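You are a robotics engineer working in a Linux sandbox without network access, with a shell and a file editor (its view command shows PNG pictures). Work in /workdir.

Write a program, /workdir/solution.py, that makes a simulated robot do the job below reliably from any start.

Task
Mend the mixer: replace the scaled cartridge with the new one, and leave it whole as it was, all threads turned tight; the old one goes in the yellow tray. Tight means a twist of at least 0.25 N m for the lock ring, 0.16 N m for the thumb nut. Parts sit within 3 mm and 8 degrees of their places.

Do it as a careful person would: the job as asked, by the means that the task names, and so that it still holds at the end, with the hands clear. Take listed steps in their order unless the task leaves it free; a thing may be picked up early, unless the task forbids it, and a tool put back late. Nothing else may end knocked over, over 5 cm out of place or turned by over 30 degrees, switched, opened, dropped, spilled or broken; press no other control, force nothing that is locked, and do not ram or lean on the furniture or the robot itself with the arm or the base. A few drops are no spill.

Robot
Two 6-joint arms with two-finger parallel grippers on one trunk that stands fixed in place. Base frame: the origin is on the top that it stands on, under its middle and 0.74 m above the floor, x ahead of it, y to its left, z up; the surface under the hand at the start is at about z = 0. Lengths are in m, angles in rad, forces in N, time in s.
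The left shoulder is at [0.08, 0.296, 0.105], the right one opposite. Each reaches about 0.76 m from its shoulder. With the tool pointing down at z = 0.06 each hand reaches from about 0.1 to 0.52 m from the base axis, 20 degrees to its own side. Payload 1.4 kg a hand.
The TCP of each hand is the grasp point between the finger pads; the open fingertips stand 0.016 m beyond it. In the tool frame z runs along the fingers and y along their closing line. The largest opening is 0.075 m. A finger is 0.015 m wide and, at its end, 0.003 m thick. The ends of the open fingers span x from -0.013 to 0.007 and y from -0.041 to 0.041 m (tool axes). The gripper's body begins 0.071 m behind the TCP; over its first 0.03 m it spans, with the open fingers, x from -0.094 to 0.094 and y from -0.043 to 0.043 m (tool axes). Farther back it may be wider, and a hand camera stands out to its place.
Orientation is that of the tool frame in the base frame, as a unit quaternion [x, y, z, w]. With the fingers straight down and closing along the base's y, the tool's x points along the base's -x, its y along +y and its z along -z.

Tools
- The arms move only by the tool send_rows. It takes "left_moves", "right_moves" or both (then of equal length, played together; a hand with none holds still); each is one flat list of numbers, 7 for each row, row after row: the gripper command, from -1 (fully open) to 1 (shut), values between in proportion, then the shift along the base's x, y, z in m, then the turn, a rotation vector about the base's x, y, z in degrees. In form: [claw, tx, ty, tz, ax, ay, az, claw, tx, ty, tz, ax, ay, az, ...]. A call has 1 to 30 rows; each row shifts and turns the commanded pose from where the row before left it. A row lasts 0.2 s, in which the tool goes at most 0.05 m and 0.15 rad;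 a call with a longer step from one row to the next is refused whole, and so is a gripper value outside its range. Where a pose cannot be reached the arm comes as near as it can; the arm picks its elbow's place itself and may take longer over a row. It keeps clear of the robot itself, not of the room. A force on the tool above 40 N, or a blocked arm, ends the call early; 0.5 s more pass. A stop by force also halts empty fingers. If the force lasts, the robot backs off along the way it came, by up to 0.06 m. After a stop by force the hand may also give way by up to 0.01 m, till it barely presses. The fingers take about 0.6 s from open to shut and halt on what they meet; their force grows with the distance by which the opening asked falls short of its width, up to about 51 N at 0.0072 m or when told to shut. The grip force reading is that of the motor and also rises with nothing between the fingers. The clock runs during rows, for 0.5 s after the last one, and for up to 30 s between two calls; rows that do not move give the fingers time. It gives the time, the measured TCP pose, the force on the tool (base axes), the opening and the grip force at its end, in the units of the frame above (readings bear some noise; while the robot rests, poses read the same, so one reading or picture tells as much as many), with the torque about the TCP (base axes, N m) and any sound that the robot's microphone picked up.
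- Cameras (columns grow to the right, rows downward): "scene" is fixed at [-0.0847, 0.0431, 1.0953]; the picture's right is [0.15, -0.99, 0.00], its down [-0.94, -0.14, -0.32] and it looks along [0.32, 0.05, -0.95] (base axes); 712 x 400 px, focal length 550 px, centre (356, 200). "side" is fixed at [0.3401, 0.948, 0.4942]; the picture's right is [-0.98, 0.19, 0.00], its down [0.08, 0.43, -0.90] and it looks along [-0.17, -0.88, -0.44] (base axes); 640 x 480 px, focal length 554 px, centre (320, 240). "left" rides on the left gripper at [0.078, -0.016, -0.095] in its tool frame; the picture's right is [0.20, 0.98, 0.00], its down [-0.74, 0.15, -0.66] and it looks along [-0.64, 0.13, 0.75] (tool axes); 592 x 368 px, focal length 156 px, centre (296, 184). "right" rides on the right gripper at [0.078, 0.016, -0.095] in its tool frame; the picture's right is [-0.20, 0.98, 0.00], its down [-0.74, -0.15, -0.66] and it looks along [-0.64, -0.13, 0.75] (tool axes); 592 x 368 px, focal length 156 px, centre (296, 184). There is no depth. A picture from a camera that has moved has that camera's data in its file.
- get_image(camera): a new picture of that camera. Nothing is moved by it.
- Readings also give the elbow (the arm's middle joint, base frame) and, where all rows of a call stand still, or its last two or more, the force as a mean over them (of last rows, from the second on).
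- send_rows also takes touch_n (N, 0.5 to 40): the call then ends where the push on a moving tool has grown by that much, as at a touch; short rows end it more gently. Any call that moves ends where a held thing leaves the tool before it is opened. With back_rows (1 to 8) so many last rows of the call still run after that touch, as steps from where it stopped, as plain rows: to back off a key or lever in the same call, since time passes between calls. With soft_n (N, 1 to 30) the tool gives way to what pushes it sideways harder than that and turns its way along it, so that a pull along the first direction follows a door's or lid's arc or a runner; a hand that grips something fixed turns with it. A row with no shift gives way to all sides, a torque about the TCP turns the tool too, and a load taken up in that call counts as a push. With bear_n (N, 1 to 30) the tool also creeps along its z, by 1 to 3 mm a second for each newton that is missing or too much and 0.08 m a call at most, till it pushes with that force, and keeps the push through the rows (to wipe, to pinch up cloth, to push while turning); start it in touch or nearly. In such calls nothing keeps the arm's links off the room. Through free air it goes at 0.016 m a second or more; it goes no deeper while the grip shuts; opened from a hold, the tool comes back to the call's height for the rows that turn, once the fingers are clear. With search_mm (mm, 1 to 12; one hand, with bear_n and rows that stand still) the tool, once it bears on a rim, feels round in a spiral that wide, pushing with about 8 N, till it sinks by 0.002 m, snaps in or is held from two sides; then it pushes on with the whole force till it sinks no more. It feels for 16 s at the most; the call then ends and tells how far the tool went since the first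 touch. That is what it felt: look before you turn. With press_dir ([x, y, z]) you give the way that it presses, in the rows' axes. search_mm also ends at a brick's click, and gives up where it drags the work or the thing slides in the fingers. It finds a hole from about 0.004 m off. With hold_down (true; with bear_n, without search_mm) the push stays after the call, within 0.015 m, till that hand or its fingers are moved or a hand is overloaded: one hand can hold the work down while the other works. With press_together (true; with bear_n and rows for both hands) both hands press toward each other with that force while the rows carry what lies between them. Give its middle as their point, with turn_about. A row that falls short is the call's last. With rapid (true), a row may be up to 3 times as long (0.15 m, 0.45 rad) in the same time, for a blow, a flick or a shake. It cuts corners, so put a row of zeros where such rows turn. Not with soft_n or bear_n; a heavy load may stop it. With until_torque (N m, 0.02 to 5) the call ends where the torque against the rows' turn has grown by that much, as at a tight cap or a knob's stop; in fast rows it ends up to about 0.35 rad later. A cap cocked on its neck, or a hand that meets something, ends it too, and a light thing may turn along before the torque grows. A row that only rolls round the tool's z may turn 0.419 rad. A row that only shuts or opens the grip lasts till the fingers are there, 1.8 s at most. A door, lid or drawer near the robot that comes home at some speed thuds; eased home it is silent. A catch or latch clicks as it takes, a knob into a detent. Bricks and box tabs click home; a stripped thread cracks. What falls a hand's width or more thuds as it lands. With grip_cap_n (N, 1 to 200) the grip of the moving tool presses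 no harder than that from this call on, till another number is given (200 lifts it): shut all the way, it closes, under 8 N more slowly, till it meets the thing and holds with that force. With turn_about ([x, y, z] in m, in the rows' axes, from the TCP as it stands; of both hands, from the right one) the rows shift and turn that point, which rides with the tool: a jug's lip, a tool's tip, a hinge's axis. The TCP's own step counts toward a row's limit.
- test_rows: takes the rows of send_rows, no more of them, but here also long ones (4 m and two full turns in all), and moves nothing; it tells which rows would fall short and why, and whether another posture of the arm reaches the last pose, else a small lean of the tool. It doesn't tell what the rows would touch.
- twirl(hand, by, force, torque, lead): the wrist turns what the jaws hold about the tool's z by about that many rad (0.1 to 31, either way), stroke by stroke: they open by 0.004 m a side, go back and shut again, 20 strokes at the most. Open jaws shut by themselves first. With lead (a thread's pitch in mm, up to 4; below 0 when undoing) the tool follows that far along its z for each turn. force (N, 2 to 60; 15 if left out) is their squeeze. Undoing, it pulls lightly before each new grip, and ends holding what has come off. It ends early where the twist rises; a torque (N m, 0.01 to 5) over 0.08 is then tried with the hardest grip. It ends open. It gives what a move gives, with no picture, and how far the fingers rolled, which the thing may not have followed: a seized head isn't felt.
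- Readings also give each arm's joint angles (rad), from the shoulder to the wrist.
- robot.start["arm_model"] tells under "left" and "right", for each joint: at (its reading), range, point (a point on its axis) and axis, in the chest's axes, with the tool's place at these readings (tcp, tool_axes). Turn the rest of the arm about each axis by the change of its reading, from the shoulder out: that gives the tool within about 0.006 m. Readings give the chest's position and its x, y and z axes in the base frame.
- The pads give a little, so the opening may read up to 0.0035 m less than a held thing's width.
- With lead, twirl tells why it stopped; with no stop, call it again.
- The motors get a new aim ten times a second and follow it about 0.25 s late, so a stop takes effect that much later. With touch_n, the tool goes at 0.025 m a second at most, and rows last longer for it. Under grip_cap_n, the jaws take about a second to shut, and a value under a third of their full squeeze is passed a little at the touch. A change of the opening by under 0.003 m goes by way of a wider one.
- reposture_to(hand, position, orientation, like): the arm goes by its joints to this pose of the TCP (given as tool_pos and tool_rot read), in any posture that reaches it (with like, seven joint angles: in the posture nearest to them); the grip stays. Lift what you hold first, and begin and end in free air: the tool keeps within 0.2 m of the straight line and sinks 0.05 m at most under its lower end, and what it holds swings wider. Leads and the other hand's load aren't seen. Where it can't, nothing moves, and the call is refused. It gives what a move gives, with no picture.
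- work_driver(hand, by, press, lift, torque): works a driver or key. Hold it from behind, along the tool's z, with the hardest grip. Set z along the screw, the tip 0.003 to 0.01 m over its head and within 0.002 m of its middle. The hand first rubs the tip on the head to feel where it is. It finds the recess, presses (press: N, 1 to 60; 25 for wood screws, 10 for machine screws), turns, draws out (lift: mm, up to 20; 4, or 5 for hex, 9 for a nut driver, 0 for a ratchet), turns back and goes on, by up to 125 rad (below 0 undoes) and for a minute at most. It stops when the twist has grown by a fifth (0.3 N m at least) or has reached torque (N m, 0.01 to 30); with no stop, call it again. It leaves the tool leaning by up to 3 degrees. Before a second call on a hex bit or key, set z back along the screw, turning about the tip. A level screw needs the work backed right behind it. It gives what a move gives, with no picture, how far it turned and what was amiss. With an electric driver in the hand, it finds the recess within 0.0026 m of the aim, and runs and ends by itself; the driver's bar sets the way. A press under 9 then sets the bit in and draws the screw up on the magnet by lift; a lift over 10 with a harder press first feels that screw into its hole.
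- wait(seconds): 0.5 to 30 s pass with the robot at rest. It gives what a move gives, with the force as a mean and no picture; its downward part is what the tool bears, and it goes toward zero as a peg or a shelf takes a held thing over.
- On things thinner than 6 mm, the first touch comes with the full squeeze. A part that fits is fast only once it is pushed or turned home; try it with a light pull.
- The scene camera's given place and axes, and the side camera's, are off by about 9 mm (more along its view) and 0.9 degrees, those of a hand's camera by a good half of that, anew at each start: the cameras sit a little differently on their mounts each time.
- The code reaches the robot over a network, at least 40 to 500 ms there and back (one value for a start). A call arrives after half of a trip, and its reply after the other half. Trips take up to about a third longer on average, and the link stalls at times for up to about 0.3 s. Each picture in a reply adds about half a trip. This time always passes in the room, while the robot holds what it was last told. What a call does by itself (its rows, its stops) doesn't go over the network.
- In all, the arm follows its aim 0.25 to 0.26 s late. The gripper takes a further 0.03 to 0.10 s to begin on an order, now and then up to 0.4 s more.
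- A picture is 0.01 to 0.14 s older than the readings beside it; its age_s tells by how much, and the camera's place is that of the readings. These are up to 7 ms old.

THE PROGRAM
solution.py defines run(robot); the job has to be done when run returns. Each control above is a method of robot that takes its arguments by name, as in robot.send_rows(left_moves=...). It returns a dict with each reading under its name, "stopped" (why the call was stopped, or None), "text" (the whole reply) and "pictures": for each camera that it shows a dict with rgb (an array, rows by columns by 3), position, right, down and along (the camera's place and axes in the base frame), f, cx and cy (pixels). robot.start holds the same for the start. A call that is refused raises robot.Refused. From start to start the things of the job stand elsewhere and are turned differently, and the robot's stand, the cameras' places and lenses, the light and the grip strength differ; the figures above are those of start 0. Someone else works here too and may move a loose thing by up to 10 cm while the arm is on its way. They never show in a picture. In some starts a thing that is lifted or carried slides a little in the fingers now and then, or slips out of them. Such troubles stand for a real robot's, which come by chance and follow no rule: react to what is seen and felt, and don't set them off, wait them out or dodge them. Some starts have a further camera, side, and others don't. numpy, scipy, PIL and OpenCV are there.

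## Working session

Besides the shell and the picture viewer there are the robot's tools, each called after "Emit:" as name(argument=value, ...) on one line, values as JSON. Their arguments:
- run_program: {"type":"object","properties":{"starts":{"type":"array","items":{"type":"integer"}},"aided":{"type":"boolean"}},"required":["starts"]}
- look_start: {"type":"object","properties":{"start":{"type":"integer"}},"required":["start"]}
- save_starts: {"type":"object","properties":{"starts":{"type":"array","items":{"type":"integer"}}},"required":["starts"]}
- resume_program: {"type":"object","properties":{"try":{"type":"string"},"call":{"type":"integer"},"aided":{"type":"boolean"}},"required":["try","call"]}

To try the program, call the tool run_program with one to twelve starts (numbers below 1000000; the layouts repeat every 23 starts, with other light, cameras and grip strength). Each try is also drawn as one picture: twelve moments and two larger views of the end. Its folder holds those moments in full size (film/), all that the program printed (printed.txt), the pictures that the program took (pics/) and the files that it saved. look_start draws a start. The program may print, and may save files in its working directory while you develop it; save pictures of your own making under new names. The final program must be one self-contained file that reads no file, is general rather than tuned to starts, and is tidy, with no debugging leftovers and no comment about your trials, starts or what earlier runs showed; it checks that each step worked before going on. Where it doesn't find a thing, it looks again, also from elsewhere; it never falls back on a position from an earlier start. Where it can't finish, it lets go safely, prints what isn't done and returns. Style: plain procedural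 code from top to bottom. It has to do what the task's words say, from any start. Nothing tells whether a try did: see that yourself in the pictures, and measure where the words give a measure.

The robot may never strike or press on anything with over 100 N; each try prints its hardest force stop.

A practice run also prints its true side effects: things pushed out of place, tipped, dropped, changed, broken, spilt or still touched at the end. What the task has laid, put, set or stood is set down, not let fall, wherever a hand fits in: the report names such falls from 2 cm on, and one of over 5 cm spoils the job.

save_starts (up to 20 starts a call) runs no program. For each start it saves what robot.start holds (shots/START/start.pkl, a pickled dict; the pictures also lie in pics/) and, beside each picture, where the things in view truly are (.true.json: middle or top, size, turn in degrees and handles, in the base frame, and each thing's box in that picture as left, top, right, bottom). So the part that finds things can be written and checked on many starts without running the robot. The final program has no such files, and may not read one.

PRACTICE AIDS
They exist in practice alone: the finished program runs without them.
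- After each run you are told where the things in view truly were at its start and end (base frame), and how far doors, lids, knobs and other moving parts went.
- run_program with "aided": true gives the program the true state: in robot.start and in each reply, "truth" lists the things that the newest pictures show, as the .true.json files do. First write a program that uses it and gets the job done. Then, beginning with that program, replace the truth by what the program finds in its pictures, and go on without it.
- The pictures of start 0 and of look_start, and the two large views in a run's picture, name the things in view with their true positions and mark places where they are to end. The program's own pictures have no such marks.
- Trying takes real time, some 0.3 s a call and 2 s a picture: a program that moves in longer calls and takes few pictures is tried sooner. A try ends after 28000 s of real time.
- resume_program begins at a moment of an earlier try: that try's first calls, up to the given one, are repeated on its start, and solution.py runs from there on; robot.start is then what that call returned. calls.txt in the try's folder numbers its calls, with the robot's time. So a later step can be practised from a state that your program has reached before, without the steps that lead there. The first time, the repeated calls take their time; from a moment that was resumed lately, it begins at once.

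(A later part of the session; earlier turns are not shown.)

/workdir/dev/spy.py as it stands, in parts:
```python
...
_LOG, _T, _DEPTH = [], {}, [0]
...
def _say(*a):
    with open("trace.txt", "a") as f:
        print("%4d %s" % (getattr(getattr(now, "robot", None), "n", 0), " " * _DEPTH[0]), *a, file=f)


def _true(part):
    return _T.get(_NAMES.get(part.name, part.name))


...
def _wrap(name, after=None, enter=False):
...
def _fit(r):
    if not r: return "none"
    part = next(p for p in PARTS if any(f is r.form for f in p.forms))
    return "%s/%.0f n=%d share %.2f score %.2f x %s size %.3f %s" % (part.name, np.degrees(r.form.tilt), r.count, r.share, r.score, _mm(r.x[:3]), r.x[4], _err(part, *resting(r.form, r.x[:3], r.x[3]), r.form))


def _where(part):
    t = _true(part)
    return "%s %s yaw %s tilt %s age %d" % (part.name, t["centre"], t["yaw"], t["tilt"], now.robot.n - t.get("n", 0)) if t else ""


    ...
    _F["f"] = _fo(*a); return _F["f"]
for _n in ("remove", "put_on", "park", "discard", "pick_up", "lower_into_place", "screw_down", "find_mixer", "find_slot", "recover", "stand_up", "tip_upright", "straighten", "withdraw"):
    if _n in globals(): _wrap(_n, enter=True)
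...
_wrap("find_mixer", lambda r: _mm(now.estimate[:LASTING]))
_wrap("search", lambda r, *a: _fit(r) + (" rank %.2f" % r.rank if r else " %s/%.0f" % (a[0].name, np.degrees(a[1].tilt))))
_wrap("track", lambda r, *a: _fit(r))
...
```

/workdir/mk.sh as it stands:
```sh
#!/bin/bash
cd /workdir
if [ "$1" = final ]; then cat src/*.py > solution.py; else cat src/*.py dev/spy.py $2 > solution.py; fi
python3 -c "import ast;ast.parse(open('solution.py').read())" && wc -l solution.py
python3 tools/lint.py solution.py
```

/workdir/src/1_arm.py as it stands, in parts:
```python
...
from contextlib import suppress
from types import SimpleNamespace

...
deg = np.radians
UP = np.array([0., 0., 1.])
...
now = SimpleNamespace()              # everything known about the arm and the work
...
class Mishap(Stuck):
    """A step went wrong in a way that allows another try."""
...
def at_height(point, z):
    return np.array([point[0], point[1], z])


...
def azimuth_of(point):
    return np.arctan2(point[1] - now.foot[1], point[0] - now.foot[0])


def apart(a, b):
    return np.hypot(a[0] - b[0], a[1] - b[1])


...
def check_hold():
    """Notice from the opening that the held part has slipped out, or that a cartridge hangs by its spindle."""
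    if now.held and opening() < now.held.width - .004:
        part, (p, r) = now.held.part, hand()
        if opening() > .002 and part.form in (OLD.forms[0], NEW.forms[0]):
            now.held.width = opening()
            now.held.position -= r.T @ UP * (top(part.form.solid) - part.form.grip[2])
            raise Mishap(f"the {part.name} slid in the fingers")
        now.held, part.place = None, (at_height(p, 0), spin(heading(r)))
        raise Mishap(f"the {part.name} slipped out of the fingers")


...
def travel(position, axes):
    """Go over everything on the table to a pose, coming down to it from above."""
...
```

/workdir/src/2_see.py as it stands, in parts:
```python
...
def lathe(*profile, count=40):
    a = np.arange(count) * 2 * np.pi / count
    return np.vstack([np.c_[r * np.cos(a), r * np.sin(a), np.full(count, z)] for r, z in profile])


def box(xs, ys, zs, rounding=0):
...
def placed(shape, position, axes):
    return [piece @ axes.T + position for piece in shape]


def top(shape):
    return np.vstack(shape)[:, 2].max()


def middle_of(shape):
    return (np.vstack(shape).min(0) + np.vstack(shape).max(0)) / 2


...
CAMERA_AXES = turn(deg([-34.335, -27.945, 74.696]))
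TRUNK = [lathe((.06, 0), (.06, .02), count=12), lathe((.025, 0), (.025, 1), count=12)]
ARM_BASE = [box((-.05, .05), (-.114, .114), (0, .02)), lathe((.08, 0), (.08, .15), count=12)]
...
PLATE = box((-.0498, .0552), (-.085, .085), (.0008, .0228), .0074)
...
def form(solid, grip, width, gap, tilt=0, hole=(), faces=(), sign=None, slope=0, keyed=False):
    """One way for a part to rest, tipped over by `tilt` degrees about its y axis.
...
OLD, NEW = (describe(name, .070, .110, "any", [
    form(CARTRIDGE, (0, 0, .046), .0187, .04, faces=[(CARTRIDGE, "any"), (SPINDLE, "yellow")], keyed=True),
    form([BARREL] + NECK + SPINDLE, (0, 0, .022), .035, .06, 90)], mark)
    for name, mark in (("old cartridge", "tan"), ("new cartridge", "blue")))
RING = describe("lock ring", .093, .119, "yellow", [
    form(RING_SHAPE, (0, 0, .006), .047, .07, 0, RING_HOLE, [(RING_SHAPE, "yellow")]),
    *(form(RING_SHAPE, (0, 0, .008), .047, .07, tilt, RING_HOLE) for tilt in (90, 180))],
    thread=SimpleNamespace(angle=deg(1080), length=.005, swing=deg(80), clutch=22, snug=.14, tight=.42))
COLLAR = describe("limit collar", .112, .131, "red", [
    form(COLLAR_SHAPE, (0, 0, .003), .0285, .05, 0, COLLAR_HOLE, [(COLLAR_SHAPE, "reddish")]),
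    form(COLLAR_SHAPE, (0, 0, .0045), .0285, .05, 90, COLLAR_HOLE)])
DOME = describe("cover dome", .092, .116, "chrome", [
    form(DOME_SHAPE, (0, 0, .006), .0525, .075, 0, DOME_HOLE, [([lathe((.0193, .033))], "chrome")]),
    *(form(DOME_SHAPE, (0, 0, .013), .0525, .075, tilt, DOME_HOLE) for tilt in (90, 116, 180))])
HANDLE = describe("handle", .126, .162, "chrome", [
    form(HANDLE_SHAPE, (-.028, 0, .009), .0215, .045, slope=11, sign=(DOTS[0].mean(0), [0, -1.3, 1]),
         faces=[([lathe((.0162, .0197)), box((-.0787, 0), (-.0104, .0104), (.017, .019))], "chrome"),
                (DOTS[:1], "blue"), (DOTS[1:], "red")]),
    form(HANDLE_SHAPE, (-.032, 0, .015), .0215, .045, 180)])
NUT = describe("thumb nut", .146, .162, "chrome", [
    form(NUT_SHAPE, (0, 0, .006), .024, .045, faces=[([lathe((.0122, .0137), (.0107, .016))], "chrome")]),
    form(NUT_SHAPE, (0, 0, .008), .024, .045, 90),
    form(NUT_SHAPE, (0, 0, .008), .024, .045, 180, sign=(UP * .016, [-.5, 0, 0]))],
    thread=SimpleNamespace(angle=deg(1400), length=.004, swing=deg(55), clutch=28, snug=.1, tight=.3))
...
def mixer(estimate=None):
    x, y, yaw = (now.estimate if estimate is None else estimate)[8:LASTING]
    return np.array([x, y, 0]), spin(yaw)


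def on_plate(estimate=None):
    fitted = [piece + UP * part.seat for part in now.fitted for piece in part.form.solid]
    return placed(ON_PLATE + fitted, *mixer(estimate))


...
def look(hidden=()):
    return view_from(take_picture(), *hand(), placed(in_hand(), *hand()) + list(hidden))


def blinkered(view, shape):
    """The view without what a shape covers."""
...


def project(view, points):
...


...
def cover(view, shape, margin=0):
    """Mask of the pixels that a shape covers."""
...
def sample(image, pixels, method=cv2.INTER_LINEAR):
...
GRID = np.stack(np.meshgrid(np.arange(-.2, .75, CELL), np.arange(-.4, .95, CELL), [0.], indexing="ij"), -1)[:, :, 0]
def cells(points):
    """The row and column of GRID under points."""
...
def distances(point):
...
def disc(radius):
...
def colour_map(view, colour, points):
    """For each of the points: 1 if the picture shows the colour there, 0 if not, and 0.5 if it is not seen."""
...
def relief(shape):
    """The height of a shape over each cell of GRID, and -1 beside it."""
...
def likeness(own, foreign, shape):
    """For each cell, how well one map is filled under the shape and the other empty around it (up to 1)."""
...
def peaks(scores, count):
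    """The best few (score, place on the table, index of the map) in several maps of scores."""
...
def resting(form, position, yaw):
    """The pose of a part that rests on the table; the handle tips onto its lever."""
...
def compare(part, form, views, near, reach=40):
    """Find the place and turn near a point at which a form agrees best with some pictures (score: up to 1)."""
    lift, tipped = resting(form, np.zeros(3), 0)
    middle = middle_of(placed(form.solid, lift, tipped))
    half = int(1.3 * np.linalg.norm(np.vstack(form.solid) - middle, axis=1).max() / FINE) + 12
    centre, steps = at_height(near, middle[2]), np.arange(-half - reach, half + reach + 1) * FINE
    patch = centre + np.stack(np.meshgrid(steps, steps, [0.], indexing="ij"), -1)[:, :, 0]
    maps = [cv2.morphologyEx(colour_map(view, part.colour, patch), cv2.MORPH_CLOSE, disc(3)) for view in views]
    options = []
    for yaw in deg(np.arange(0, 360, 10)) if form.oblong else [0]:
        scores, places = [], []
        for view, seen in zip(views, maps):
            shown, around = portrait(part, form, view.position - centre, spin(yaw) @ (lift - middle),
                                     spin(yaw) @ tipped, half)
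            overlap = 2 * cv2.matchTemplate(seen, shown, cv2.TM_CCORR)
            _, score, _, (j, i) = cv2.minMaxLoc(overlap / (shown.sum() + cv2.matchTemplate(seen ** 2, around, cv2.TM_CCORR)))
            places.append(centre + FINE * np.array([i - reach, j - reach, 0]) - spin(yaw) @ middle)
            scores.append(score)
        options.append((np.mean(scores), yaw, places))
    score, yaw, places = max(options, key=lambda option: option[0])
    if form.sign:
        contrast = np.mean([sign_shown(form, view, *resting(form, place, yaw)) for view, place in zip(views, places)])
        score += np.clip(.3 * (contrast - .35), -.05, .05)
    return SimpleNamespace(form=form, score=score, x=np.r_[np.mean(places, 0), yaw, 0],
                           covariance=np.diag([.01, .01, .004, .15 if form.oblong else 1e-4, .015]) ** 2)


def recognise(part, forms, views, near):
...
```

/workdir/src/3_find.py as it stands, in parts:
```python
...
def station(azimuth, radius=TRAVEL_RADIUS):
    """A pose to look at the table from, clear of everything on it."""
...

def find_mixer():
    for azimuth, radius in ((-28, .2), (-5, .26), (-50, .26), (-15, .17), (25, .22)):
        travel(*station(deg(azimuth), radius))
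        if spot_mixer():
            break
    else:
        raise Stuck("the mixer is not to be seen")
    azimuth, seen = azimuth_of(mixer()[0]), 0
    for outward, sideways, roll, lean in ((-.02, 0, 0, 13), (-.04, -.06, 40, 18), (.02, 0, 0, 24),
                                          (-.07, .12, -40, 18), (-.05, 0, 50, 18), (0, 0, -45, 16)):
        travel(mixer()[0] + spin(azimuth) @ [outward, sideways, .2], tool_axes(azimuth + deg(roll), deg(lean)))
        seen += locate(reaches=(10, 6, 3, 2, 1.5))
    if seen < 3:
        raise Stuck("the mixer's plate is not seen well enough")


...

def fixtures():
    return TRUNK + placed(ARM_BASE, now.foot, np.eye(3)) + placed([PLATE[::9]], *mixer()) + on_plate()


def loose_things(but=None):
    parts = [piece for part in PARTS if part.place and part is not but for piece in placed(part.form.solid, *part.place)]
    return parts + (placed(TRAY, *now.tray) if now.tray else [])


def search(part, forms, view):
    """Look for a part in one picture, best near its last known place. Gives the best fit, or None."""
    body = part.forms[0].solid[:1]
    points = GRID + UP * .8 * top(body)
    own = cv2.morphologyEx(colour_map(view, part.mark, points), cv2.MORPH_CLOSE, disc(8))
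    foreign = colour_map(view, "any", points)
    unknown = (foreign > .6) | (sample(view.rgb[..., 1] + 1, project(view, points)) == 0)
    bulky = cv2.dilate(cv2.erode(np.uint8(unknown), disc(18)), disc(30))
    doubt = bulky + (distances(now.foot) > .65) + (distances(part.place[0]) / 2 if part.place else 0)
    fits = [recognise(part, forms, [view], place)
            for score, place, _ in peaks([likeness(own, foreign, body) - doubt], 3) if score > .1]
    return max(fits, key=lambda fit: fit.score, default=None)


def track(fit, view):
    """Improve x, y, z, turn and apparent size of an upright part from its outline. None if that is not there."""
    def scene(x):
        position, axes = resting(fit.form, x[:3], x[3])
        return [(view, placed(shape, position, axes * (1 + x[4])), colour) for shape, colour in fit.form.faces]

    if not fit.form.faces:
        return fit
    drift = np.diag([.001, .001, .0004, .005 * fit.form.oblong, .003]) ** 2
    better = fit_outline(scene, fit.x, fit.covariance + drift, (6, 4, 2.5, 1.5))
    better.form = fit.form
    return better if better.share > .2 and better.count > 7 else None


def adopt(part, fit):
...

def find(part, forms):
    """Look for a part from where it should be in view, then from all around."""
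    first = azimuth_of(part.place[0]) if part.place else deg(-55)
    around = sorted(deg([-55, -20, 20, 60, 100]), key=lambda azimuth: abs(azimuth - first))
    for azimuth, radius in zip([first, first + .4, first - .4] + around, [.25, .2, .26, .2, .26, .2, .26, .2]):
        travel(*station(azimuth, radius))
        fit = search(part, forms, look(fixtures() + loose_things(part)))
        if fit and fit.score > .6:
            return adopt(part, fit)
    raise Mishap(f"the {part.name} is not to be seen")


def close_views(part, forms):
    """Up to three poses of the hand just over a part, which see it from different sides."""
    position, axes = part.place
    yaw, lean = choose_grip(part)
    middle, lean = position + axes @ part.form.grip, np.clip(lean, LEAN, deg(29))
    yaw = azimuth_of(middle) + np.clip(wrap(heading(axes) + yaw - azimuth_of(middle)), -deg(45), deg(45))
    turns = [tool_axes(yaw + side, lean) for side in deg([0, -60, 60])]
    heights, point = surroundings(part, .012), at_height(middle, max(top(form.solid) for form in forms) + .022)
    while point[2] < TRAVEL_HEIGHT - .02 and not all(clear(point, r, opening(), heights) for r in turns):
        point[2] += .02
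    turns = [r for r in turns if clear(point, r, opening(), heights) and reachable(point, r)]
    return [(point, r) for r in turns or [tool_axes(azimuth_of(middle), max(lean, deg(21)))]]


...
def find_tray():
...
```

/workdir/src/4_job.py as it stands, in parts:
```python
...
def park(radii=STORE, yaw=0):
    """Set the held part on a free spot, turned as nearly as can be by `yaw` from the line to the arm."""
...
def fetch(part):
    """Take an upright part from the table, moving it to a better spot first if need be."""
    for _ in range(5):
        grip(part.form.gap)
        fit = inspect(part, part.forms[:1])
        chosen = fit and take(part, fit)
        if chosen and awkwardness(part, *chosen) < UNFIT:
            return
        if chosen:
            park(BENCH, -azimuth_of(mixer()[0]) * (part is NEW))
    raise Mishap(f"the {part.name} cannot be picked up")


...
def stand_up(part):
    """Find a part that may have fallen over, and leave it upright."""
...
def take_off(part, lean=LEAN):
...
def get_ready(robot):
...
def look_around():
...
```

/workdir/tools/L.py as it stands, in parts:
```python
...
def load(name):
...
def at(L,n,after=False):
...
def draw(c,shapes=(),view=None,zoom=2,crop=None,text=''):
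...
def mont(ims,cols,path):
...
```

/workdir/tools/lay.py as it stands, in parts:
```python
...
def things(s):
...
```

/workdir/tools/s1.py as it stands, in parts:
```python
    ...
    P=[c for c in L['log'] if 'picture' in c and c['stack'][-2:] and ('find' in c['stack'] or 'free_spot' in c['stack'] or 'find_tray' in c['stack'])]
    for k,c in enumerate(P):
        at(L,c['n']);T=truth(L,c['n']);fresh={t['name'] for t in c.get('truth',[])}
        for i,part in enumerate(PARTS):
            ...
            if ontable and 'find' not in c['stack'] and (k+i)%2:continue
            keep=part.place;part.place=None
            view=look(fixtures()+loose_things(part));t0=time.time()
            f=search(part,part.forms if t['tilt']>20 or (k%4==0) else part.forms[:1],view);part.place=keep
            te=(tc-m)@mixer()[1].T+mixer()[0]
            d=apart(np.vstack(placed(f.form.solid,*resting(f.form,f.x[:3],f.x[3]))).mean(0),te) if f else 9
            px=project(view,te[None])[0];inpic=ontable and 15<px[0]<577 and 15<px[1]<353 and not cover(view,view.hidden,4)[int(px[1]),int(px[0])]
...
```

View /workdir/v/a.png

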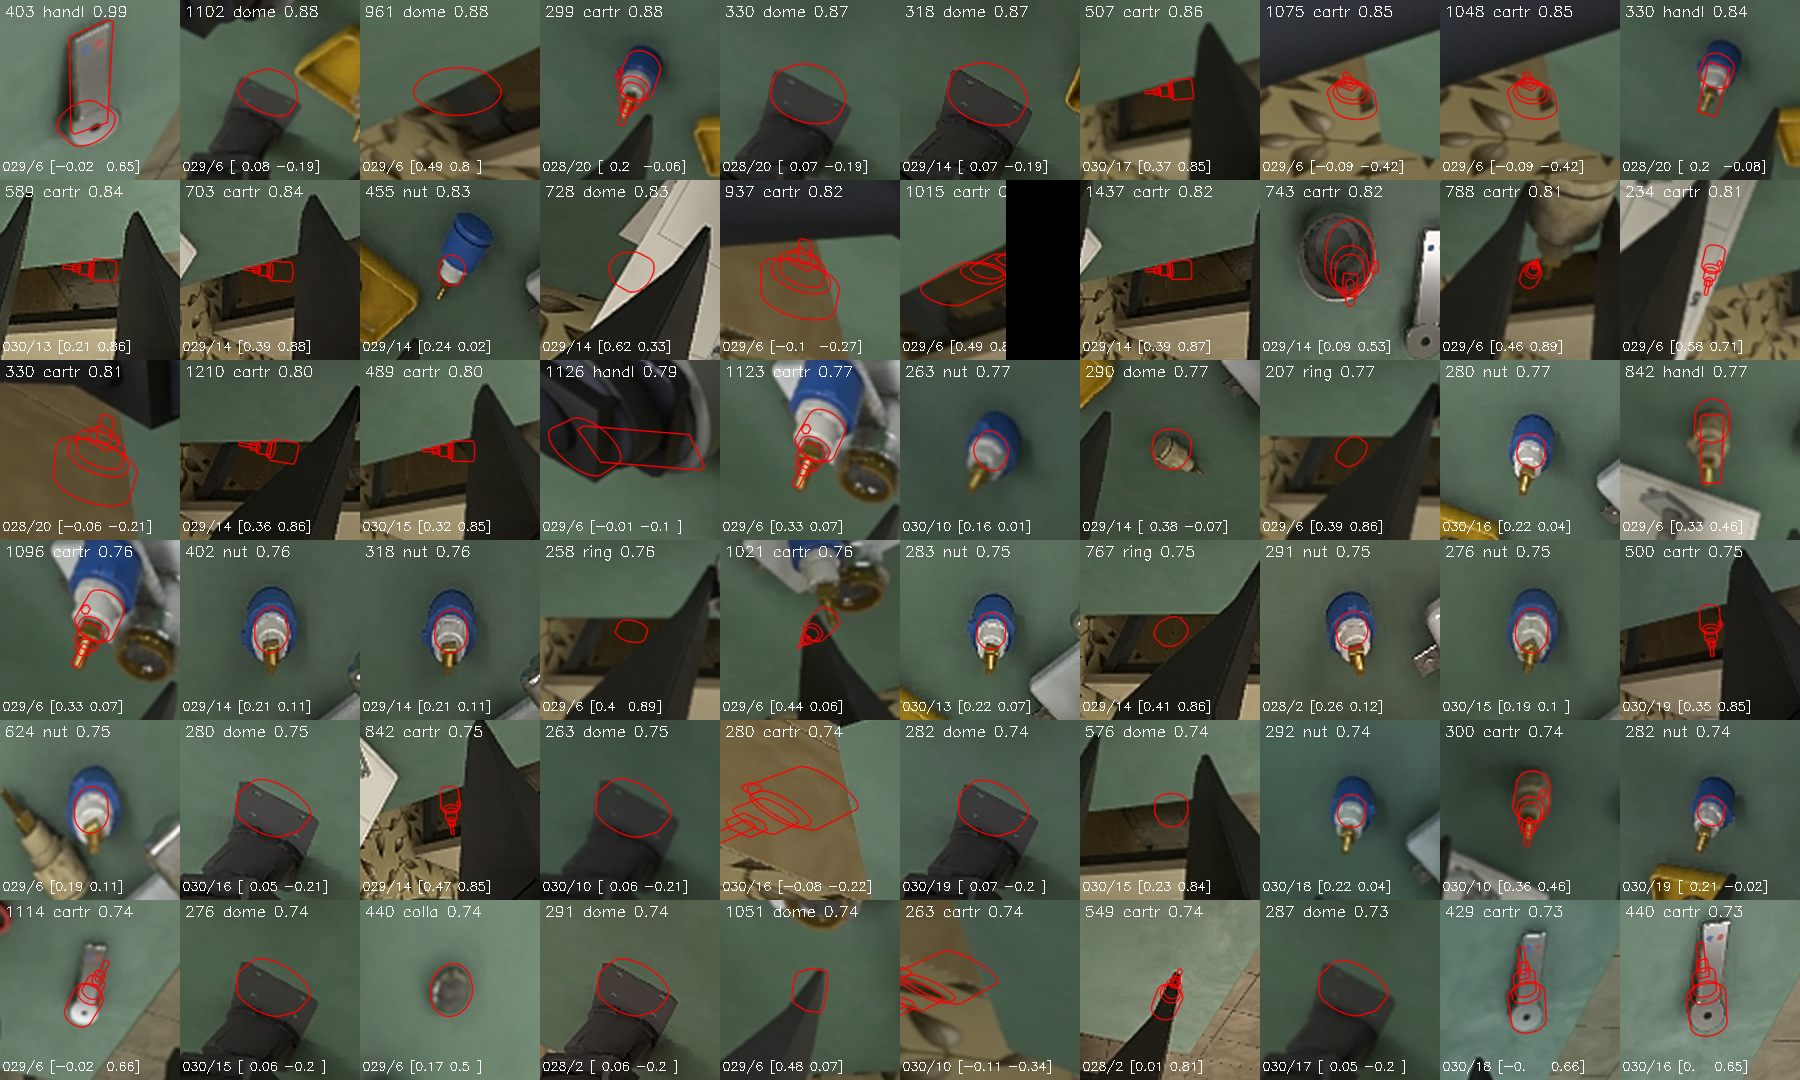

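```bash
cd /workdir && python3 - <<'EOF'
f=open('src/3_find.py').read()
a=f.index('def fixtures');b=f.index('def loose_things')
f=f[:a]+'''def fixtures():
    bases = [piece + now.foot * [1, side, 1] for piece in ARM_BASE for side in (1, -1)]
    return TRUNK + bases + placed([PLATE[::9]], *mixer()) + on_plate()


'''+f[b:]
a=f.index('def search(');b=f.index('def track(')
f=f[:a]+'''def search(part, forms, view):
    """Look for a part in one picture, best near its last known place. Gives the best fit, or None."""
    body = part.forms[0].solid[:1]
    points = GRID + UP * .8 * top(body)
    own = cv2.morphologyEx(np.float32(colour_map(view, part.mark, points) > .6), cv2.MORPH_CLOSE, disc(8))
    foreign = colour_map(view, "any", points)
    unknown = (foreign > .6) | (sample(view.rgb[..., 1] + 1, project(view, points)) == 0)
    barred = cv2.dilate(cv2.erode(np.uint8(unknown), disc(18)), disc(30))
    barred |= (relief(TABLE) < 0) | (distances(now.foot) > .62)
    doubt = barred + (distances(part.place[0]) / 3 if part.place else 0)
    fits = [recognise(part, forms, [view], place)
            for score, place, _ in peaks([likeness(own, foreign, body) - doubt], 3) if score > .1]
    return max((fit for fit in fits if fit.score > .68 and not barred[cells(fit.x[:3])]),
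               key=lambda fit: fit.score - doubt[cells(fit.x[:3])] / 2, default=None)


'''+f[b:]
f=f.replace("if fit and fit.score > .6:\n            return adopt","if fit:\n            return adopt")
open('src/3_find.py','w').write(f)
s=open('src/2_see.py').read()
s=s.replace("TRUNK = [lathe","TABLE = [box((-.06, .7), (-.3, .8), (0, 0))]\nTRUNK = [lathe")
s=s.replace("cv2.morphologyEx(colour_map(view, part.colour, patch), cv2.MORPH_CLOSE, disc(3)) for","cv2.morphologyEx(colour_map(view, part.colour, patch), cv2.MORPH_CLOSE, disc(3)) ** 2 for")
s=s.replace("cv2.matchTemplate(seen ** 2, around","cv2.matchTemplate(seen, around")
open('src/2_see.py','w').write(s)
t=open('tools/s1.py').read()
t=t.replace("    for k,c in enumerate(P):\n","    for k,c in enumerate(P[::1+len(P)//25]):\n")
t=t.replace("            keep=part.place;part.place=None\n","""            nc=np.array(T['new cartridge']['centre'])
            if nc[2]<.046 and not NEW.place:NEW.place=at_height((nc-m)@mixer()[1].T+mixer()[0],0),np.eye(3)
            keep=part.place;part.place=None
""")
t=t.replace("apart(np.vstack(placed(f.form.solid,*resting(f.form,f.x[:3],f.x[3]))).mean(0),te)","apart(middle_of(placed(f.form.solid,*resting(f.form,f.x[:3],f.x[3]))),te)")
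t=t.replace("(k%4==0)","(k%6==0)")
open('tools/s1.py','w').write(t)
EOF
time (OMP_NUM_THREADS=1 python3 tools/s1.py 0 2 030_start1 029_start6 029_start14 028_start2 > /tmp/a.txt 2>&1 & OMP_NUM_THREADS=1 python3 tools/s1.py 1 2 030_start1 029_start6 029_start14 028_start2 > /tmp/b.txt 2>&1; wait); cat /tmp/a.txt /tmp/b.txt; python3 tools/s2.py
```

```text
718 time 0.8571829928661123
cover dome visible 79 found 77 scores [0.72 0.81 0.87 0.91]
   missed ['030/10:282 0.00 0.37', '030/15:296 0.00 0.37']
   false 7 ['030/13:283 0.84[0.38 0.34]', '029/14:467 0.80[-0.06 -0.16]', '030/19:282 0.79[-0.05 -0.14]', '029/14:290 0.75[ 0.38 -0.07]', '029/6:994 0.73[ 0.04 -0.07]', '029/6:1129 0.72[ 0.03 -0.09]']
handle visible 81 found 81 scores [0.71 0.8  0.94 0.98]
   missed []
   false 8 ['030/13:283 0.75[0.38 0.35]', '029/6:1129 0.71[ 0.01 -0.1 ]', '029/14:290 0.69[ 0.36 -0.06]', '029/6:853 0.69[-0.01 -0.1 ]', '028/20:330 0.69[-0.06 -0.17]', '029/6:994 0.69[ 0.01 -0.1 ]']
limit collar visible 39 found 38 scores [0.7  0.75 0.79 0.83]
   missed ['030/13:323 0.00 0.34']
   false 0 []
lock ring visible 28 found 28 scores [0.68 0.71 0.76 0.81]
   missed []
   false 0 []
new cartridge visible 31 found 25 scores [0.83 0.86 0.95 0.96]
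   missed ['029/6:961 0.00 0.27', '029/6:994 0.00 0.26', '029/6:1012 0.00 0.24', '029/6:1045 0.00 0.24', '029/6:1096 0.00 0.27', '029/6:1129 0.00 0.26']
   false 0 []
old cartridge visible 15 found 8 scores [0.87 0.87 0.9  0.94]
   missed ['029/6:736 0.00 0.36', '029/6:961 0.00 0.38', '029/6:976 0.00 0.32', '029/6:1027 0.00 0.35', '029/6:1078 0.00 0.38', '029/6:1096 0.00 0.38']
   false 2 ['029/6:1129 0.76[ 0.   -0.12]', '029/14:743 0.69[0.09 0.53]']
thumb nut visible 105 found 102 scores [0.9  0.92 0.93 0.93]
   missed ['028/20:557 0.00 0.32', '030/13:543 0.00 0.32', '030/10:571 0.00 0.32']
   false 0 []
real	5m37.593s
user	10m8.272s
sys	0m8.091s
```

```bash
cd /workdir && cat > tools/s4.py <<'EOF'
"""show whole station pictures: run/start:n ..."""
exec(open('/workdir/tools/L.py').read())
ims=[]
for key in sys.argv[1:]:
    run,n=key.split(':');r,st=run.split('/');L=load(f'{r}_start{st}');at(L,int(n));v=look()
    ims.append(draw(L['by'][int(n)],[fixtures(),loose_things()],v,1,None,key))
mont(ims,3,'/workdir/v/a.png')
EOF
python3 tools/s4.py 030/10:282 030/13:283 030/13:323 029/14:467 029/6:994 029/6:736 028/20:557 030/13:543 029/6:1129
```

```text
(no output)
```

View /workdir/v/a.png

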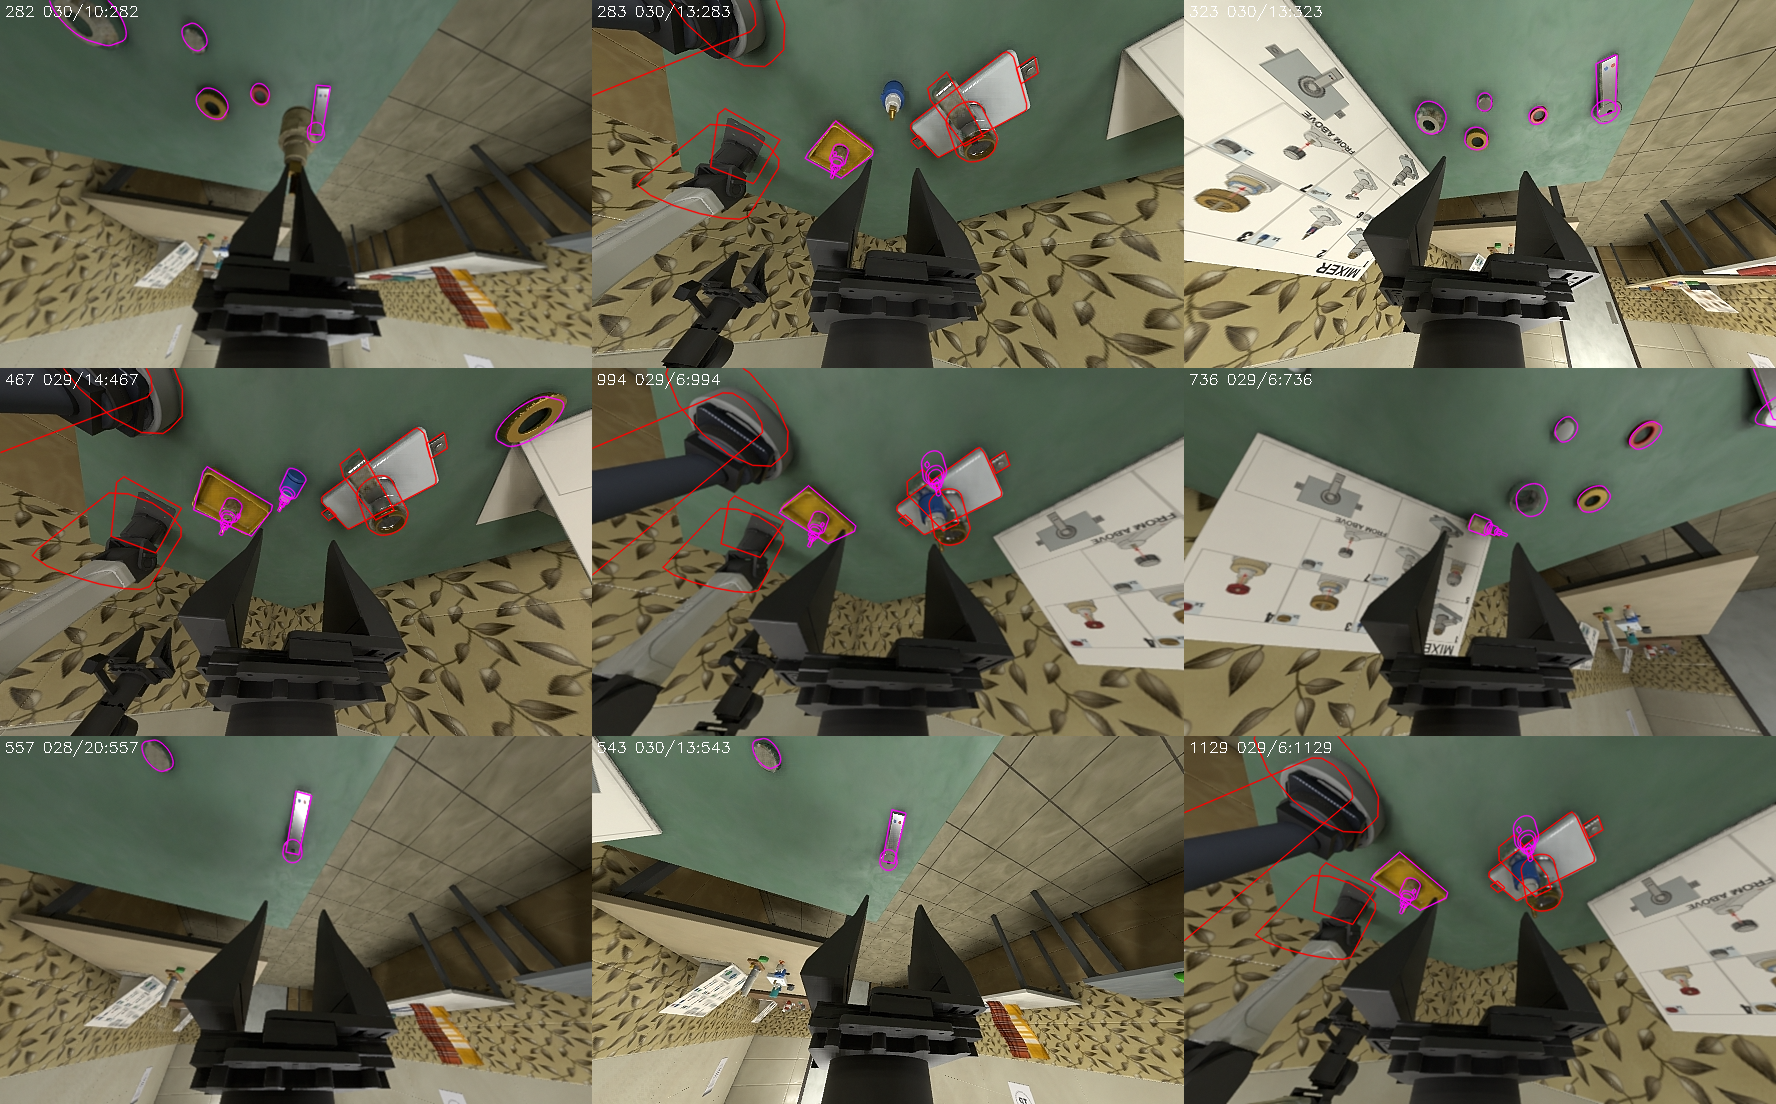

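```bash
cd /workdir && python3 - <<'EOF'
f=open('src/3_find.py').read()
a=f.index('def search(');b=f.index('def track(')
f=f[:a]+'''def barred_cells(view, points, known):
    """Where no part is to be sought: off the table, out of reach, and on large or half-seen things."""
    strange = np.uint8(colour_map(view, "any", points) > .25) & ~sample(cover(view, known, 2), project(view, points))
    strange = cv2.morphologyEx(strange, cv2.MORPH_OPEN, disc(2))
    blobs = cv2.connectedComponents(strange)[1]
    large = np.isin(blobs, blobs[cv2.erode(strange, disc(20)) > 0])
    return large | (relief(TABLE) < 0) | (distances(now.foot) > .62)


def search(part, forms):
    """Look for a part in one picture, best near its last known place. Gives the best fit, or None."""
    view, known, body = look(), fixtures() + loose_things(part), part.forms[0].solid[:1]
    points = GRID + UP * .8 * top(body)
    barred, view = barred_cells(view, points, known), blinkered(view, known)
    own = cv2.morphologyEx(np.float32((colour_map(view, part.mark, points) > .6) & ~barred), cv2.MORPH_CLOSE, disc(8))
    doubt = distances(part.place[0]) / 4 if part.place else np.zeros(own.shape)
    scores = likeness(own, colour_map(view, "any", points), body) - doubt
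    fits = [recognise(part, forms, [view], place) for score, place, _ in peaks([scores], 3) if score > .1]
    return max((fit for fit in fits if fit.score > .65), key=lambda fit: fit.score - doubt[cells(fit.x[:3])], default=None)


'''+f[b:]
a=f.index('def find(');b=f.index('def close_views(')
f=f[:a]+'''def find(part, forms):
    """Look for a part from where it should be in view, then from all around, near and far."""
    first = azimuth_of(part.place[0]) if part.place else deg(-55)
    around = sorted(deg([-55, -20, 20, 60, 100]), key=lambda azimuth: abs(azimuth - first))
    for azimuth, radius in [(first, .25), (first + .4, .17), (first - .4, .17), *product(around, (.15, .28))]:
        travel(*station(azimuth, radius))
        fit = search(part, forms)
        if fit:
            return adopt(part, fit)
    raise Mishap(f"the {part.name} is not to be seen")


'''+f[b:]
open('src/3_find.py','w').write(f)
s=open('src/1_arm.py').read()
s=s.replace('from types import','from itertools import product\nfrom types import')
open('src/1_arm.py','w').write(s)
s=open('src/2_see.py').read()
s=s.replace("TRUNK = [lathe((.06, 0), (.06, .02), count=12), lathe((.025, 0), (.025, 1), count=12)]","TRUNK = [lathe((.065, 0), (.065, .03), (.05, .13), count=12), lathe((.04, 0), (.04, 1), count=12)]")
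open('src/2_see.py','w').write(s)
j=open('src/4_job.py').read()
j=j.replace('''    find_mixer()


def withdraw''','''    find_mixer()
    find_tray()
    find(NEW, NEW.forms[:1])


def withdraw''')
open('src/4_job.py','w').write(j)
t=open('tools/s1.py').read()
t=t.replace("part.forms[:1],view)","part.forms[:1])")
open('tools/s1.py','w').write(t)
EOF
time (OMP_NUM_THREADS=1 python3 tools/s1.py 0 2 030_start1 029_start6 029_start14 028_start2 > /tmp/a.txt 2>&1 & OMP_NUM_THREADS=1 python3 tools/s1.py 1 2 030_start1 029_start6 029_start14 028_start2 > /tmp/b.txt 2>&1; wait); cat /tmp/a.txt /tmp/b.txt; python3 tools/s2.py
```

```text
718 time 0.7361720757232071
cover dome visible 79 found 77 scores [0.72 0.81 0.87 0.91]
   missed ['030/10:282 0.00 0.37', '030/15:296 0.00 0.37']
   false 1 ['029/14:290 0.75[ 0.38 -0.07]']
handle visible 81 found 69 scores [0.77 0.91 0.94 0.98]
   missed ['028/20:271 0.00 0.29', '028/20:510 0.00 0.35', '028/2:477 0.00 0.36', '028/2:490 0.00 0.36', '028/2:503 0.00 0.36', '029/14:703 0.00 0.36']
   false 1 ['029/14:290 0.69[ 0.36 -0.06]']
limit collar visible 39 found 39 scores [0.68 0.74 0.78 0.83]
   missed []
   false 0 []
lock ring visible 28 found 26 scores [0.68 0.71 0.76 0.8 ]
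   missed ['029/14:290 0.00 0.39', '029/14:467 0.00 0.40']
   false 0 []
new cartridge visible 31 found 25 scores [0.83 0.86 0.95 0.96]
   missed ['029/6:961 0.00 0.27', '029/6:994 0.00 0.26', '029/6:1012 0.00 0.24', '029/6:1045 0.00 0.24', '029/6:1096 0.00 0.27', '029/6:1129 0.00 0.26']
   false 0 []
old cartridge visible 15 found 6 scores [0.93 0.93 0.94 0.94]
   missed ['028/20:288 0.00 0.31', '028/20:303 0.00 0.31', '029/6:736 0.00 0.36', '029/6:961 0.00 0.38', '029/6:976 0.00 0.32', '029/6:1027 0.00 0.35']
   false 2 ['030/17:287 0.82[-0.07 -0.31]', '029/14:743 0.69[0.09 0.53]']
thumb nut visible 105 found 104 scores [0.88 0.91 0.92 0.93]
   missed ['030/10:571 0.00 0.32']
   false 0 []
real	4m48.691s
user	8m33.788s
sys	0m19.647s
```

```bash
cd /workdir && python3 - <<'EOF'
f=open('src/3_find.py').read()
a=f.index('def barred_cells(');b=f.index('def search(')
f=f[:a]+'''def barred_cells(view, points, known):
    """Where no part is to be sought: off the table, out of reach, and on large or half-seen things."""
    inside = relief(TABLE) > -1
    strange = inside & (colour_map(view, "any", points) > .25) & (sample(cover(view, known, 2), project(view, points)) == 0)
    strange = cv2.morphologyEx(np.uint8(strange), cv2.MORPH_OPEN, disc(2))
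    blobs = cv2.connectedComponents(strange)[1]
    return np.isin(blobs, blobs[cv2.erode(strange, disc(20)) > 0]) | ~inside | (distances(now.foot) > .62)


'''+f[b:]
open('src/3_find.py','w').write(f)
s=open('src/2_see.py').read()
s=s.replace("TABLE = [box((-.06, .7), (-.3, .8), (0, 0))]","TABLE = [box((-.04, .7), (-.3, .77), (0, 0))]")
open('src/2_see.py','w').write(s)

d=open('dev/spy.py').read()
d=d.replace('''    return "%s/%.0f n=%d share %.2f score %.2f x %s size %.3f %s" % (part.name, np.degrees(r.form.tilt), r.count, r.share, r.score,''','''    return "%s/%.0f n=%d share %.2f score %.2f x %s size %.3f %s" % (part.name, np.degrees(r.form.tilt), getattr(r, "count", 0), getattr(r, "share", 0), getattr(r, "score", 0),''')
d=d.replace('"pick_up", ','"fetch", "take", ').replace('"tip_upright"','"tumble"')
d=d.replace('''_wrap("search", lambda r, *a: _fit(r) + (" rank %.2f" % r.rank if r else " %s/%.0f" % (a[0].name, np.degrees(a[1].tilt))))''','''_wrap("search", lambda r, *a: _fit(r) + ("" if r else " " + _where(a[0])))
_cmp, _SC = compare, []
def compare(*a):
    r = _cmp(*a); _SC.append(r.score); return r
_rec = recognise
def recognise(part, forms, views, near):
    del _SC[:]; r = _rec(part, forms, views, near)
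    if len(views) > 1 or len(forms) > 1: _say("recognise", len(views), np.round(_SC, 2).tolist(), _fit(r))
    return r''')
open('dev/spy.py','w').write(d)
EOF
cat > dev/x6.py <<'EOF'


# ---- experiment: flip each part, then stand it up
def _flip(part, tilt):
    real = part.form
    part.form = SimpleNamespace(**dict(vars(real), tilt=deg(tilt)))
    part.forms.append(part.form)
    if part is HANDLE: _REV[0] = True
    if part is NEW: part.form.width = .0187
    try: tumble(part)
    finally:
        part.forms.pop(); part.form = real
        if _REV[0]: _REV[0] = False
_REV = [False]
_tumble0 = tumble
def tumble(part):
    global SWING
    keep = SWING
    if _REV[0]: SWING = SWING[::-1]
    try: _tumble0(part)
    finally: SWING = keep
def _run(robot):
    get_ready(robot)
    look_around()
    k = int(1e4 * robot.start["left_tool_pos"][0]) % 2
    for part, tilt in ((NUT, (180, 90)[k]), (HANDLE, 180), (DOME, (90, 180)[k]), (COLLAR, 90), (RING, (180, 90)[k]), (NEW, 90)):
        _T["_last"] = part
        try:
            fetch(part) if part is NEW else take_off(part)
            _flip(part, tilt)
            _say("FLIPPED", part.name, tilt)
            n = now.robot.n
            stand_up(part)
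            print(part.name, tilt, "->", _true(part)["tilt"], now.robot.n - n, "calls;", end=" ")
            if part is not NEW:
                fetch(part); park()
        except Stuck as e:
            print(part.name, "STUCK", e, end="; ")
            if now.held: park()
    withdraw()
EOF
./mk.sh dev dev/x6.py; cat dev/mock.py | head -50
```

```text
1751 solution.py
undefined: [] unused: []
call unused locals {'cam'}
import sys,glob,pickle,traceback,json
for f in sorted(glob.glob('/workdir/src/*.py')):exec(open(f).read())
S=int(sys.argv[1]);start=pickle.load(open(f'/workdir/shots/{S}/start.pkl','rb'));T={}
for f in glob.glob(f'/workdir/shots/{S}/**/*.true.json',recursive=True):
    d=json.load(open(f))
    for t in (d if isinstance(d,list) else d.get('things',d.get('truth',[]))): T[t['name']]=t
def frames():
    f=sys._getframe();o={}
    while f:o.setdefault(f.f_code.co_name,f.f_locals);f=f.f_back
    return o
class R:
    class Refused(Exception):pass
    def __init__(s):s.start=start;s.aim=None;s.t=0;s.w=.075;s.n=0;s.trace=[];s.pics=0
    def reply(s,q):
        p,r,_=forward(q);F=frames();tz=0
        if 'screw_down' in F:
            L=F['screw_down'];tz=.6 if L['turned']>L['thread'].angle else .1
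        s.n+=1
        return {'t':s.t,'left_tool_pos':p,'left_tool_rot':Rotation.from_matrix(r).as_quat(),'left_joint angles':np.insert(q,2,0),'left_gripper_width':s.w,'left_gripper_force':0,'left_ft_torque':[0,0,tz],'left_ft_force':[0,0,0],'text':'snap','stopped':None}
    def reposture_to(s,hand,position,orientation,like=None):
        if hand=='left':s.aim=inverse(np.array(position),Rotation.from_quat(orientation).as_matrix(),now.q)
        d=s.aim-now.q if hand=='left' else 0
        return s.reply(now.q+np.sign(d)*np.maximum(np.abs(d)-FRICTION,0))
    def send_rows(s,left_moves,grip_cap_n,**k):
        if s.aim is None:s.aim=now.q
        p,r,_=forward(s.aim);q=now.q;F=frames();rows=np.reshape(left_moves,(-1,7));assert len(rows)<=30
        for row in rows:
            assert np.linalg.norm(row[1:4])<=.05 and np.linalg.norm(deg(row[4:]))<=.15
            p=p+row[1:4];r=turn(deg(row[4:]))@r;s.aim=inverse(p,r,s.aim);s.t+=.2
            if np.linalg.norm(forward(s.aim)[0]-p)>1e-3 or (s.aim<now.limits[0]).any() or (s.aim>now.limits[1]).any():print('UNREACH',[k for k in F][1:7],s.aim.round(2))
            d=s.aim-q;q=q+np.sign(d)*np.maximum(np.abs(d)-FRICTION,0);s.trace.append(hand(q)[0])
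            w=(1-row[0])/2*.075;s.w=w if w>.001 else F['close_on']['part'].form.width if 'close_on' in F else s.w
        s.t+=.7;hp,hr=hand(q)
        if 'press_down' in F:
            if now.held:
                part=now.held.part;z=(hp+hr@now.held.position)[2]
                floor=0 if apart(hp,mixer()[0])>.05 else rest_height(part)
                if 'tip_upright' in F:z=(np.vstack(placed(part.form.solid,hp+hr@now.held.position,hr@now.held.axes)))[:,2].min()
            else:z,floor=hp[2],.002
            if z<floor:q=joints_for(hp+UP*(floor-z),hr,q)
        if 'comes_off' in F and ('takes_thread' in F or F['unscrew']['turned']<F['unscrew']['thread'].angle):q=now.q
        if 'tip_upright' in F and VERB:print('   ',[k for k in F][1:4],hp.round(3),np.degrees(q).round(),'tool z',hr[:,2].round(2),now.held and held_pose()[1][:,2].round(2))
        return s.reply(q)
def take_picture():
    rob.pics+=1;return SimpleNamespace(rgb=np.ones((368,592,3),np.float32),f=156,centre=np.array([295.5,183.5]))
def fit_outline(scene,start,cov,reaches):
    scene(start);return SimpleNamespace(x=np.array(start),covariance=cov,count=99,share=.9)
def peaks(scores,count):
    F=frames()
    if 'search' in F:
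```

```bash
cd /workdir && sed -i 's/if opening() > .002 and part.form in (OLD.forms\[0\], NEW.forms\[0\]):/if opening() > .002 and part in (OLD, NEW) and not part.form.tilt:/' src/1_arm.py && grep -n "part in (OLD" src/1_arm.py && ./mk.sh dev dev/x6.py
```

```text
199:        if opening() > .002 and part in (OLD, NEW) and not part.form.tilt:
1751 solution.py
undefined: [] unused: []
call unused locals {'cam'}
```

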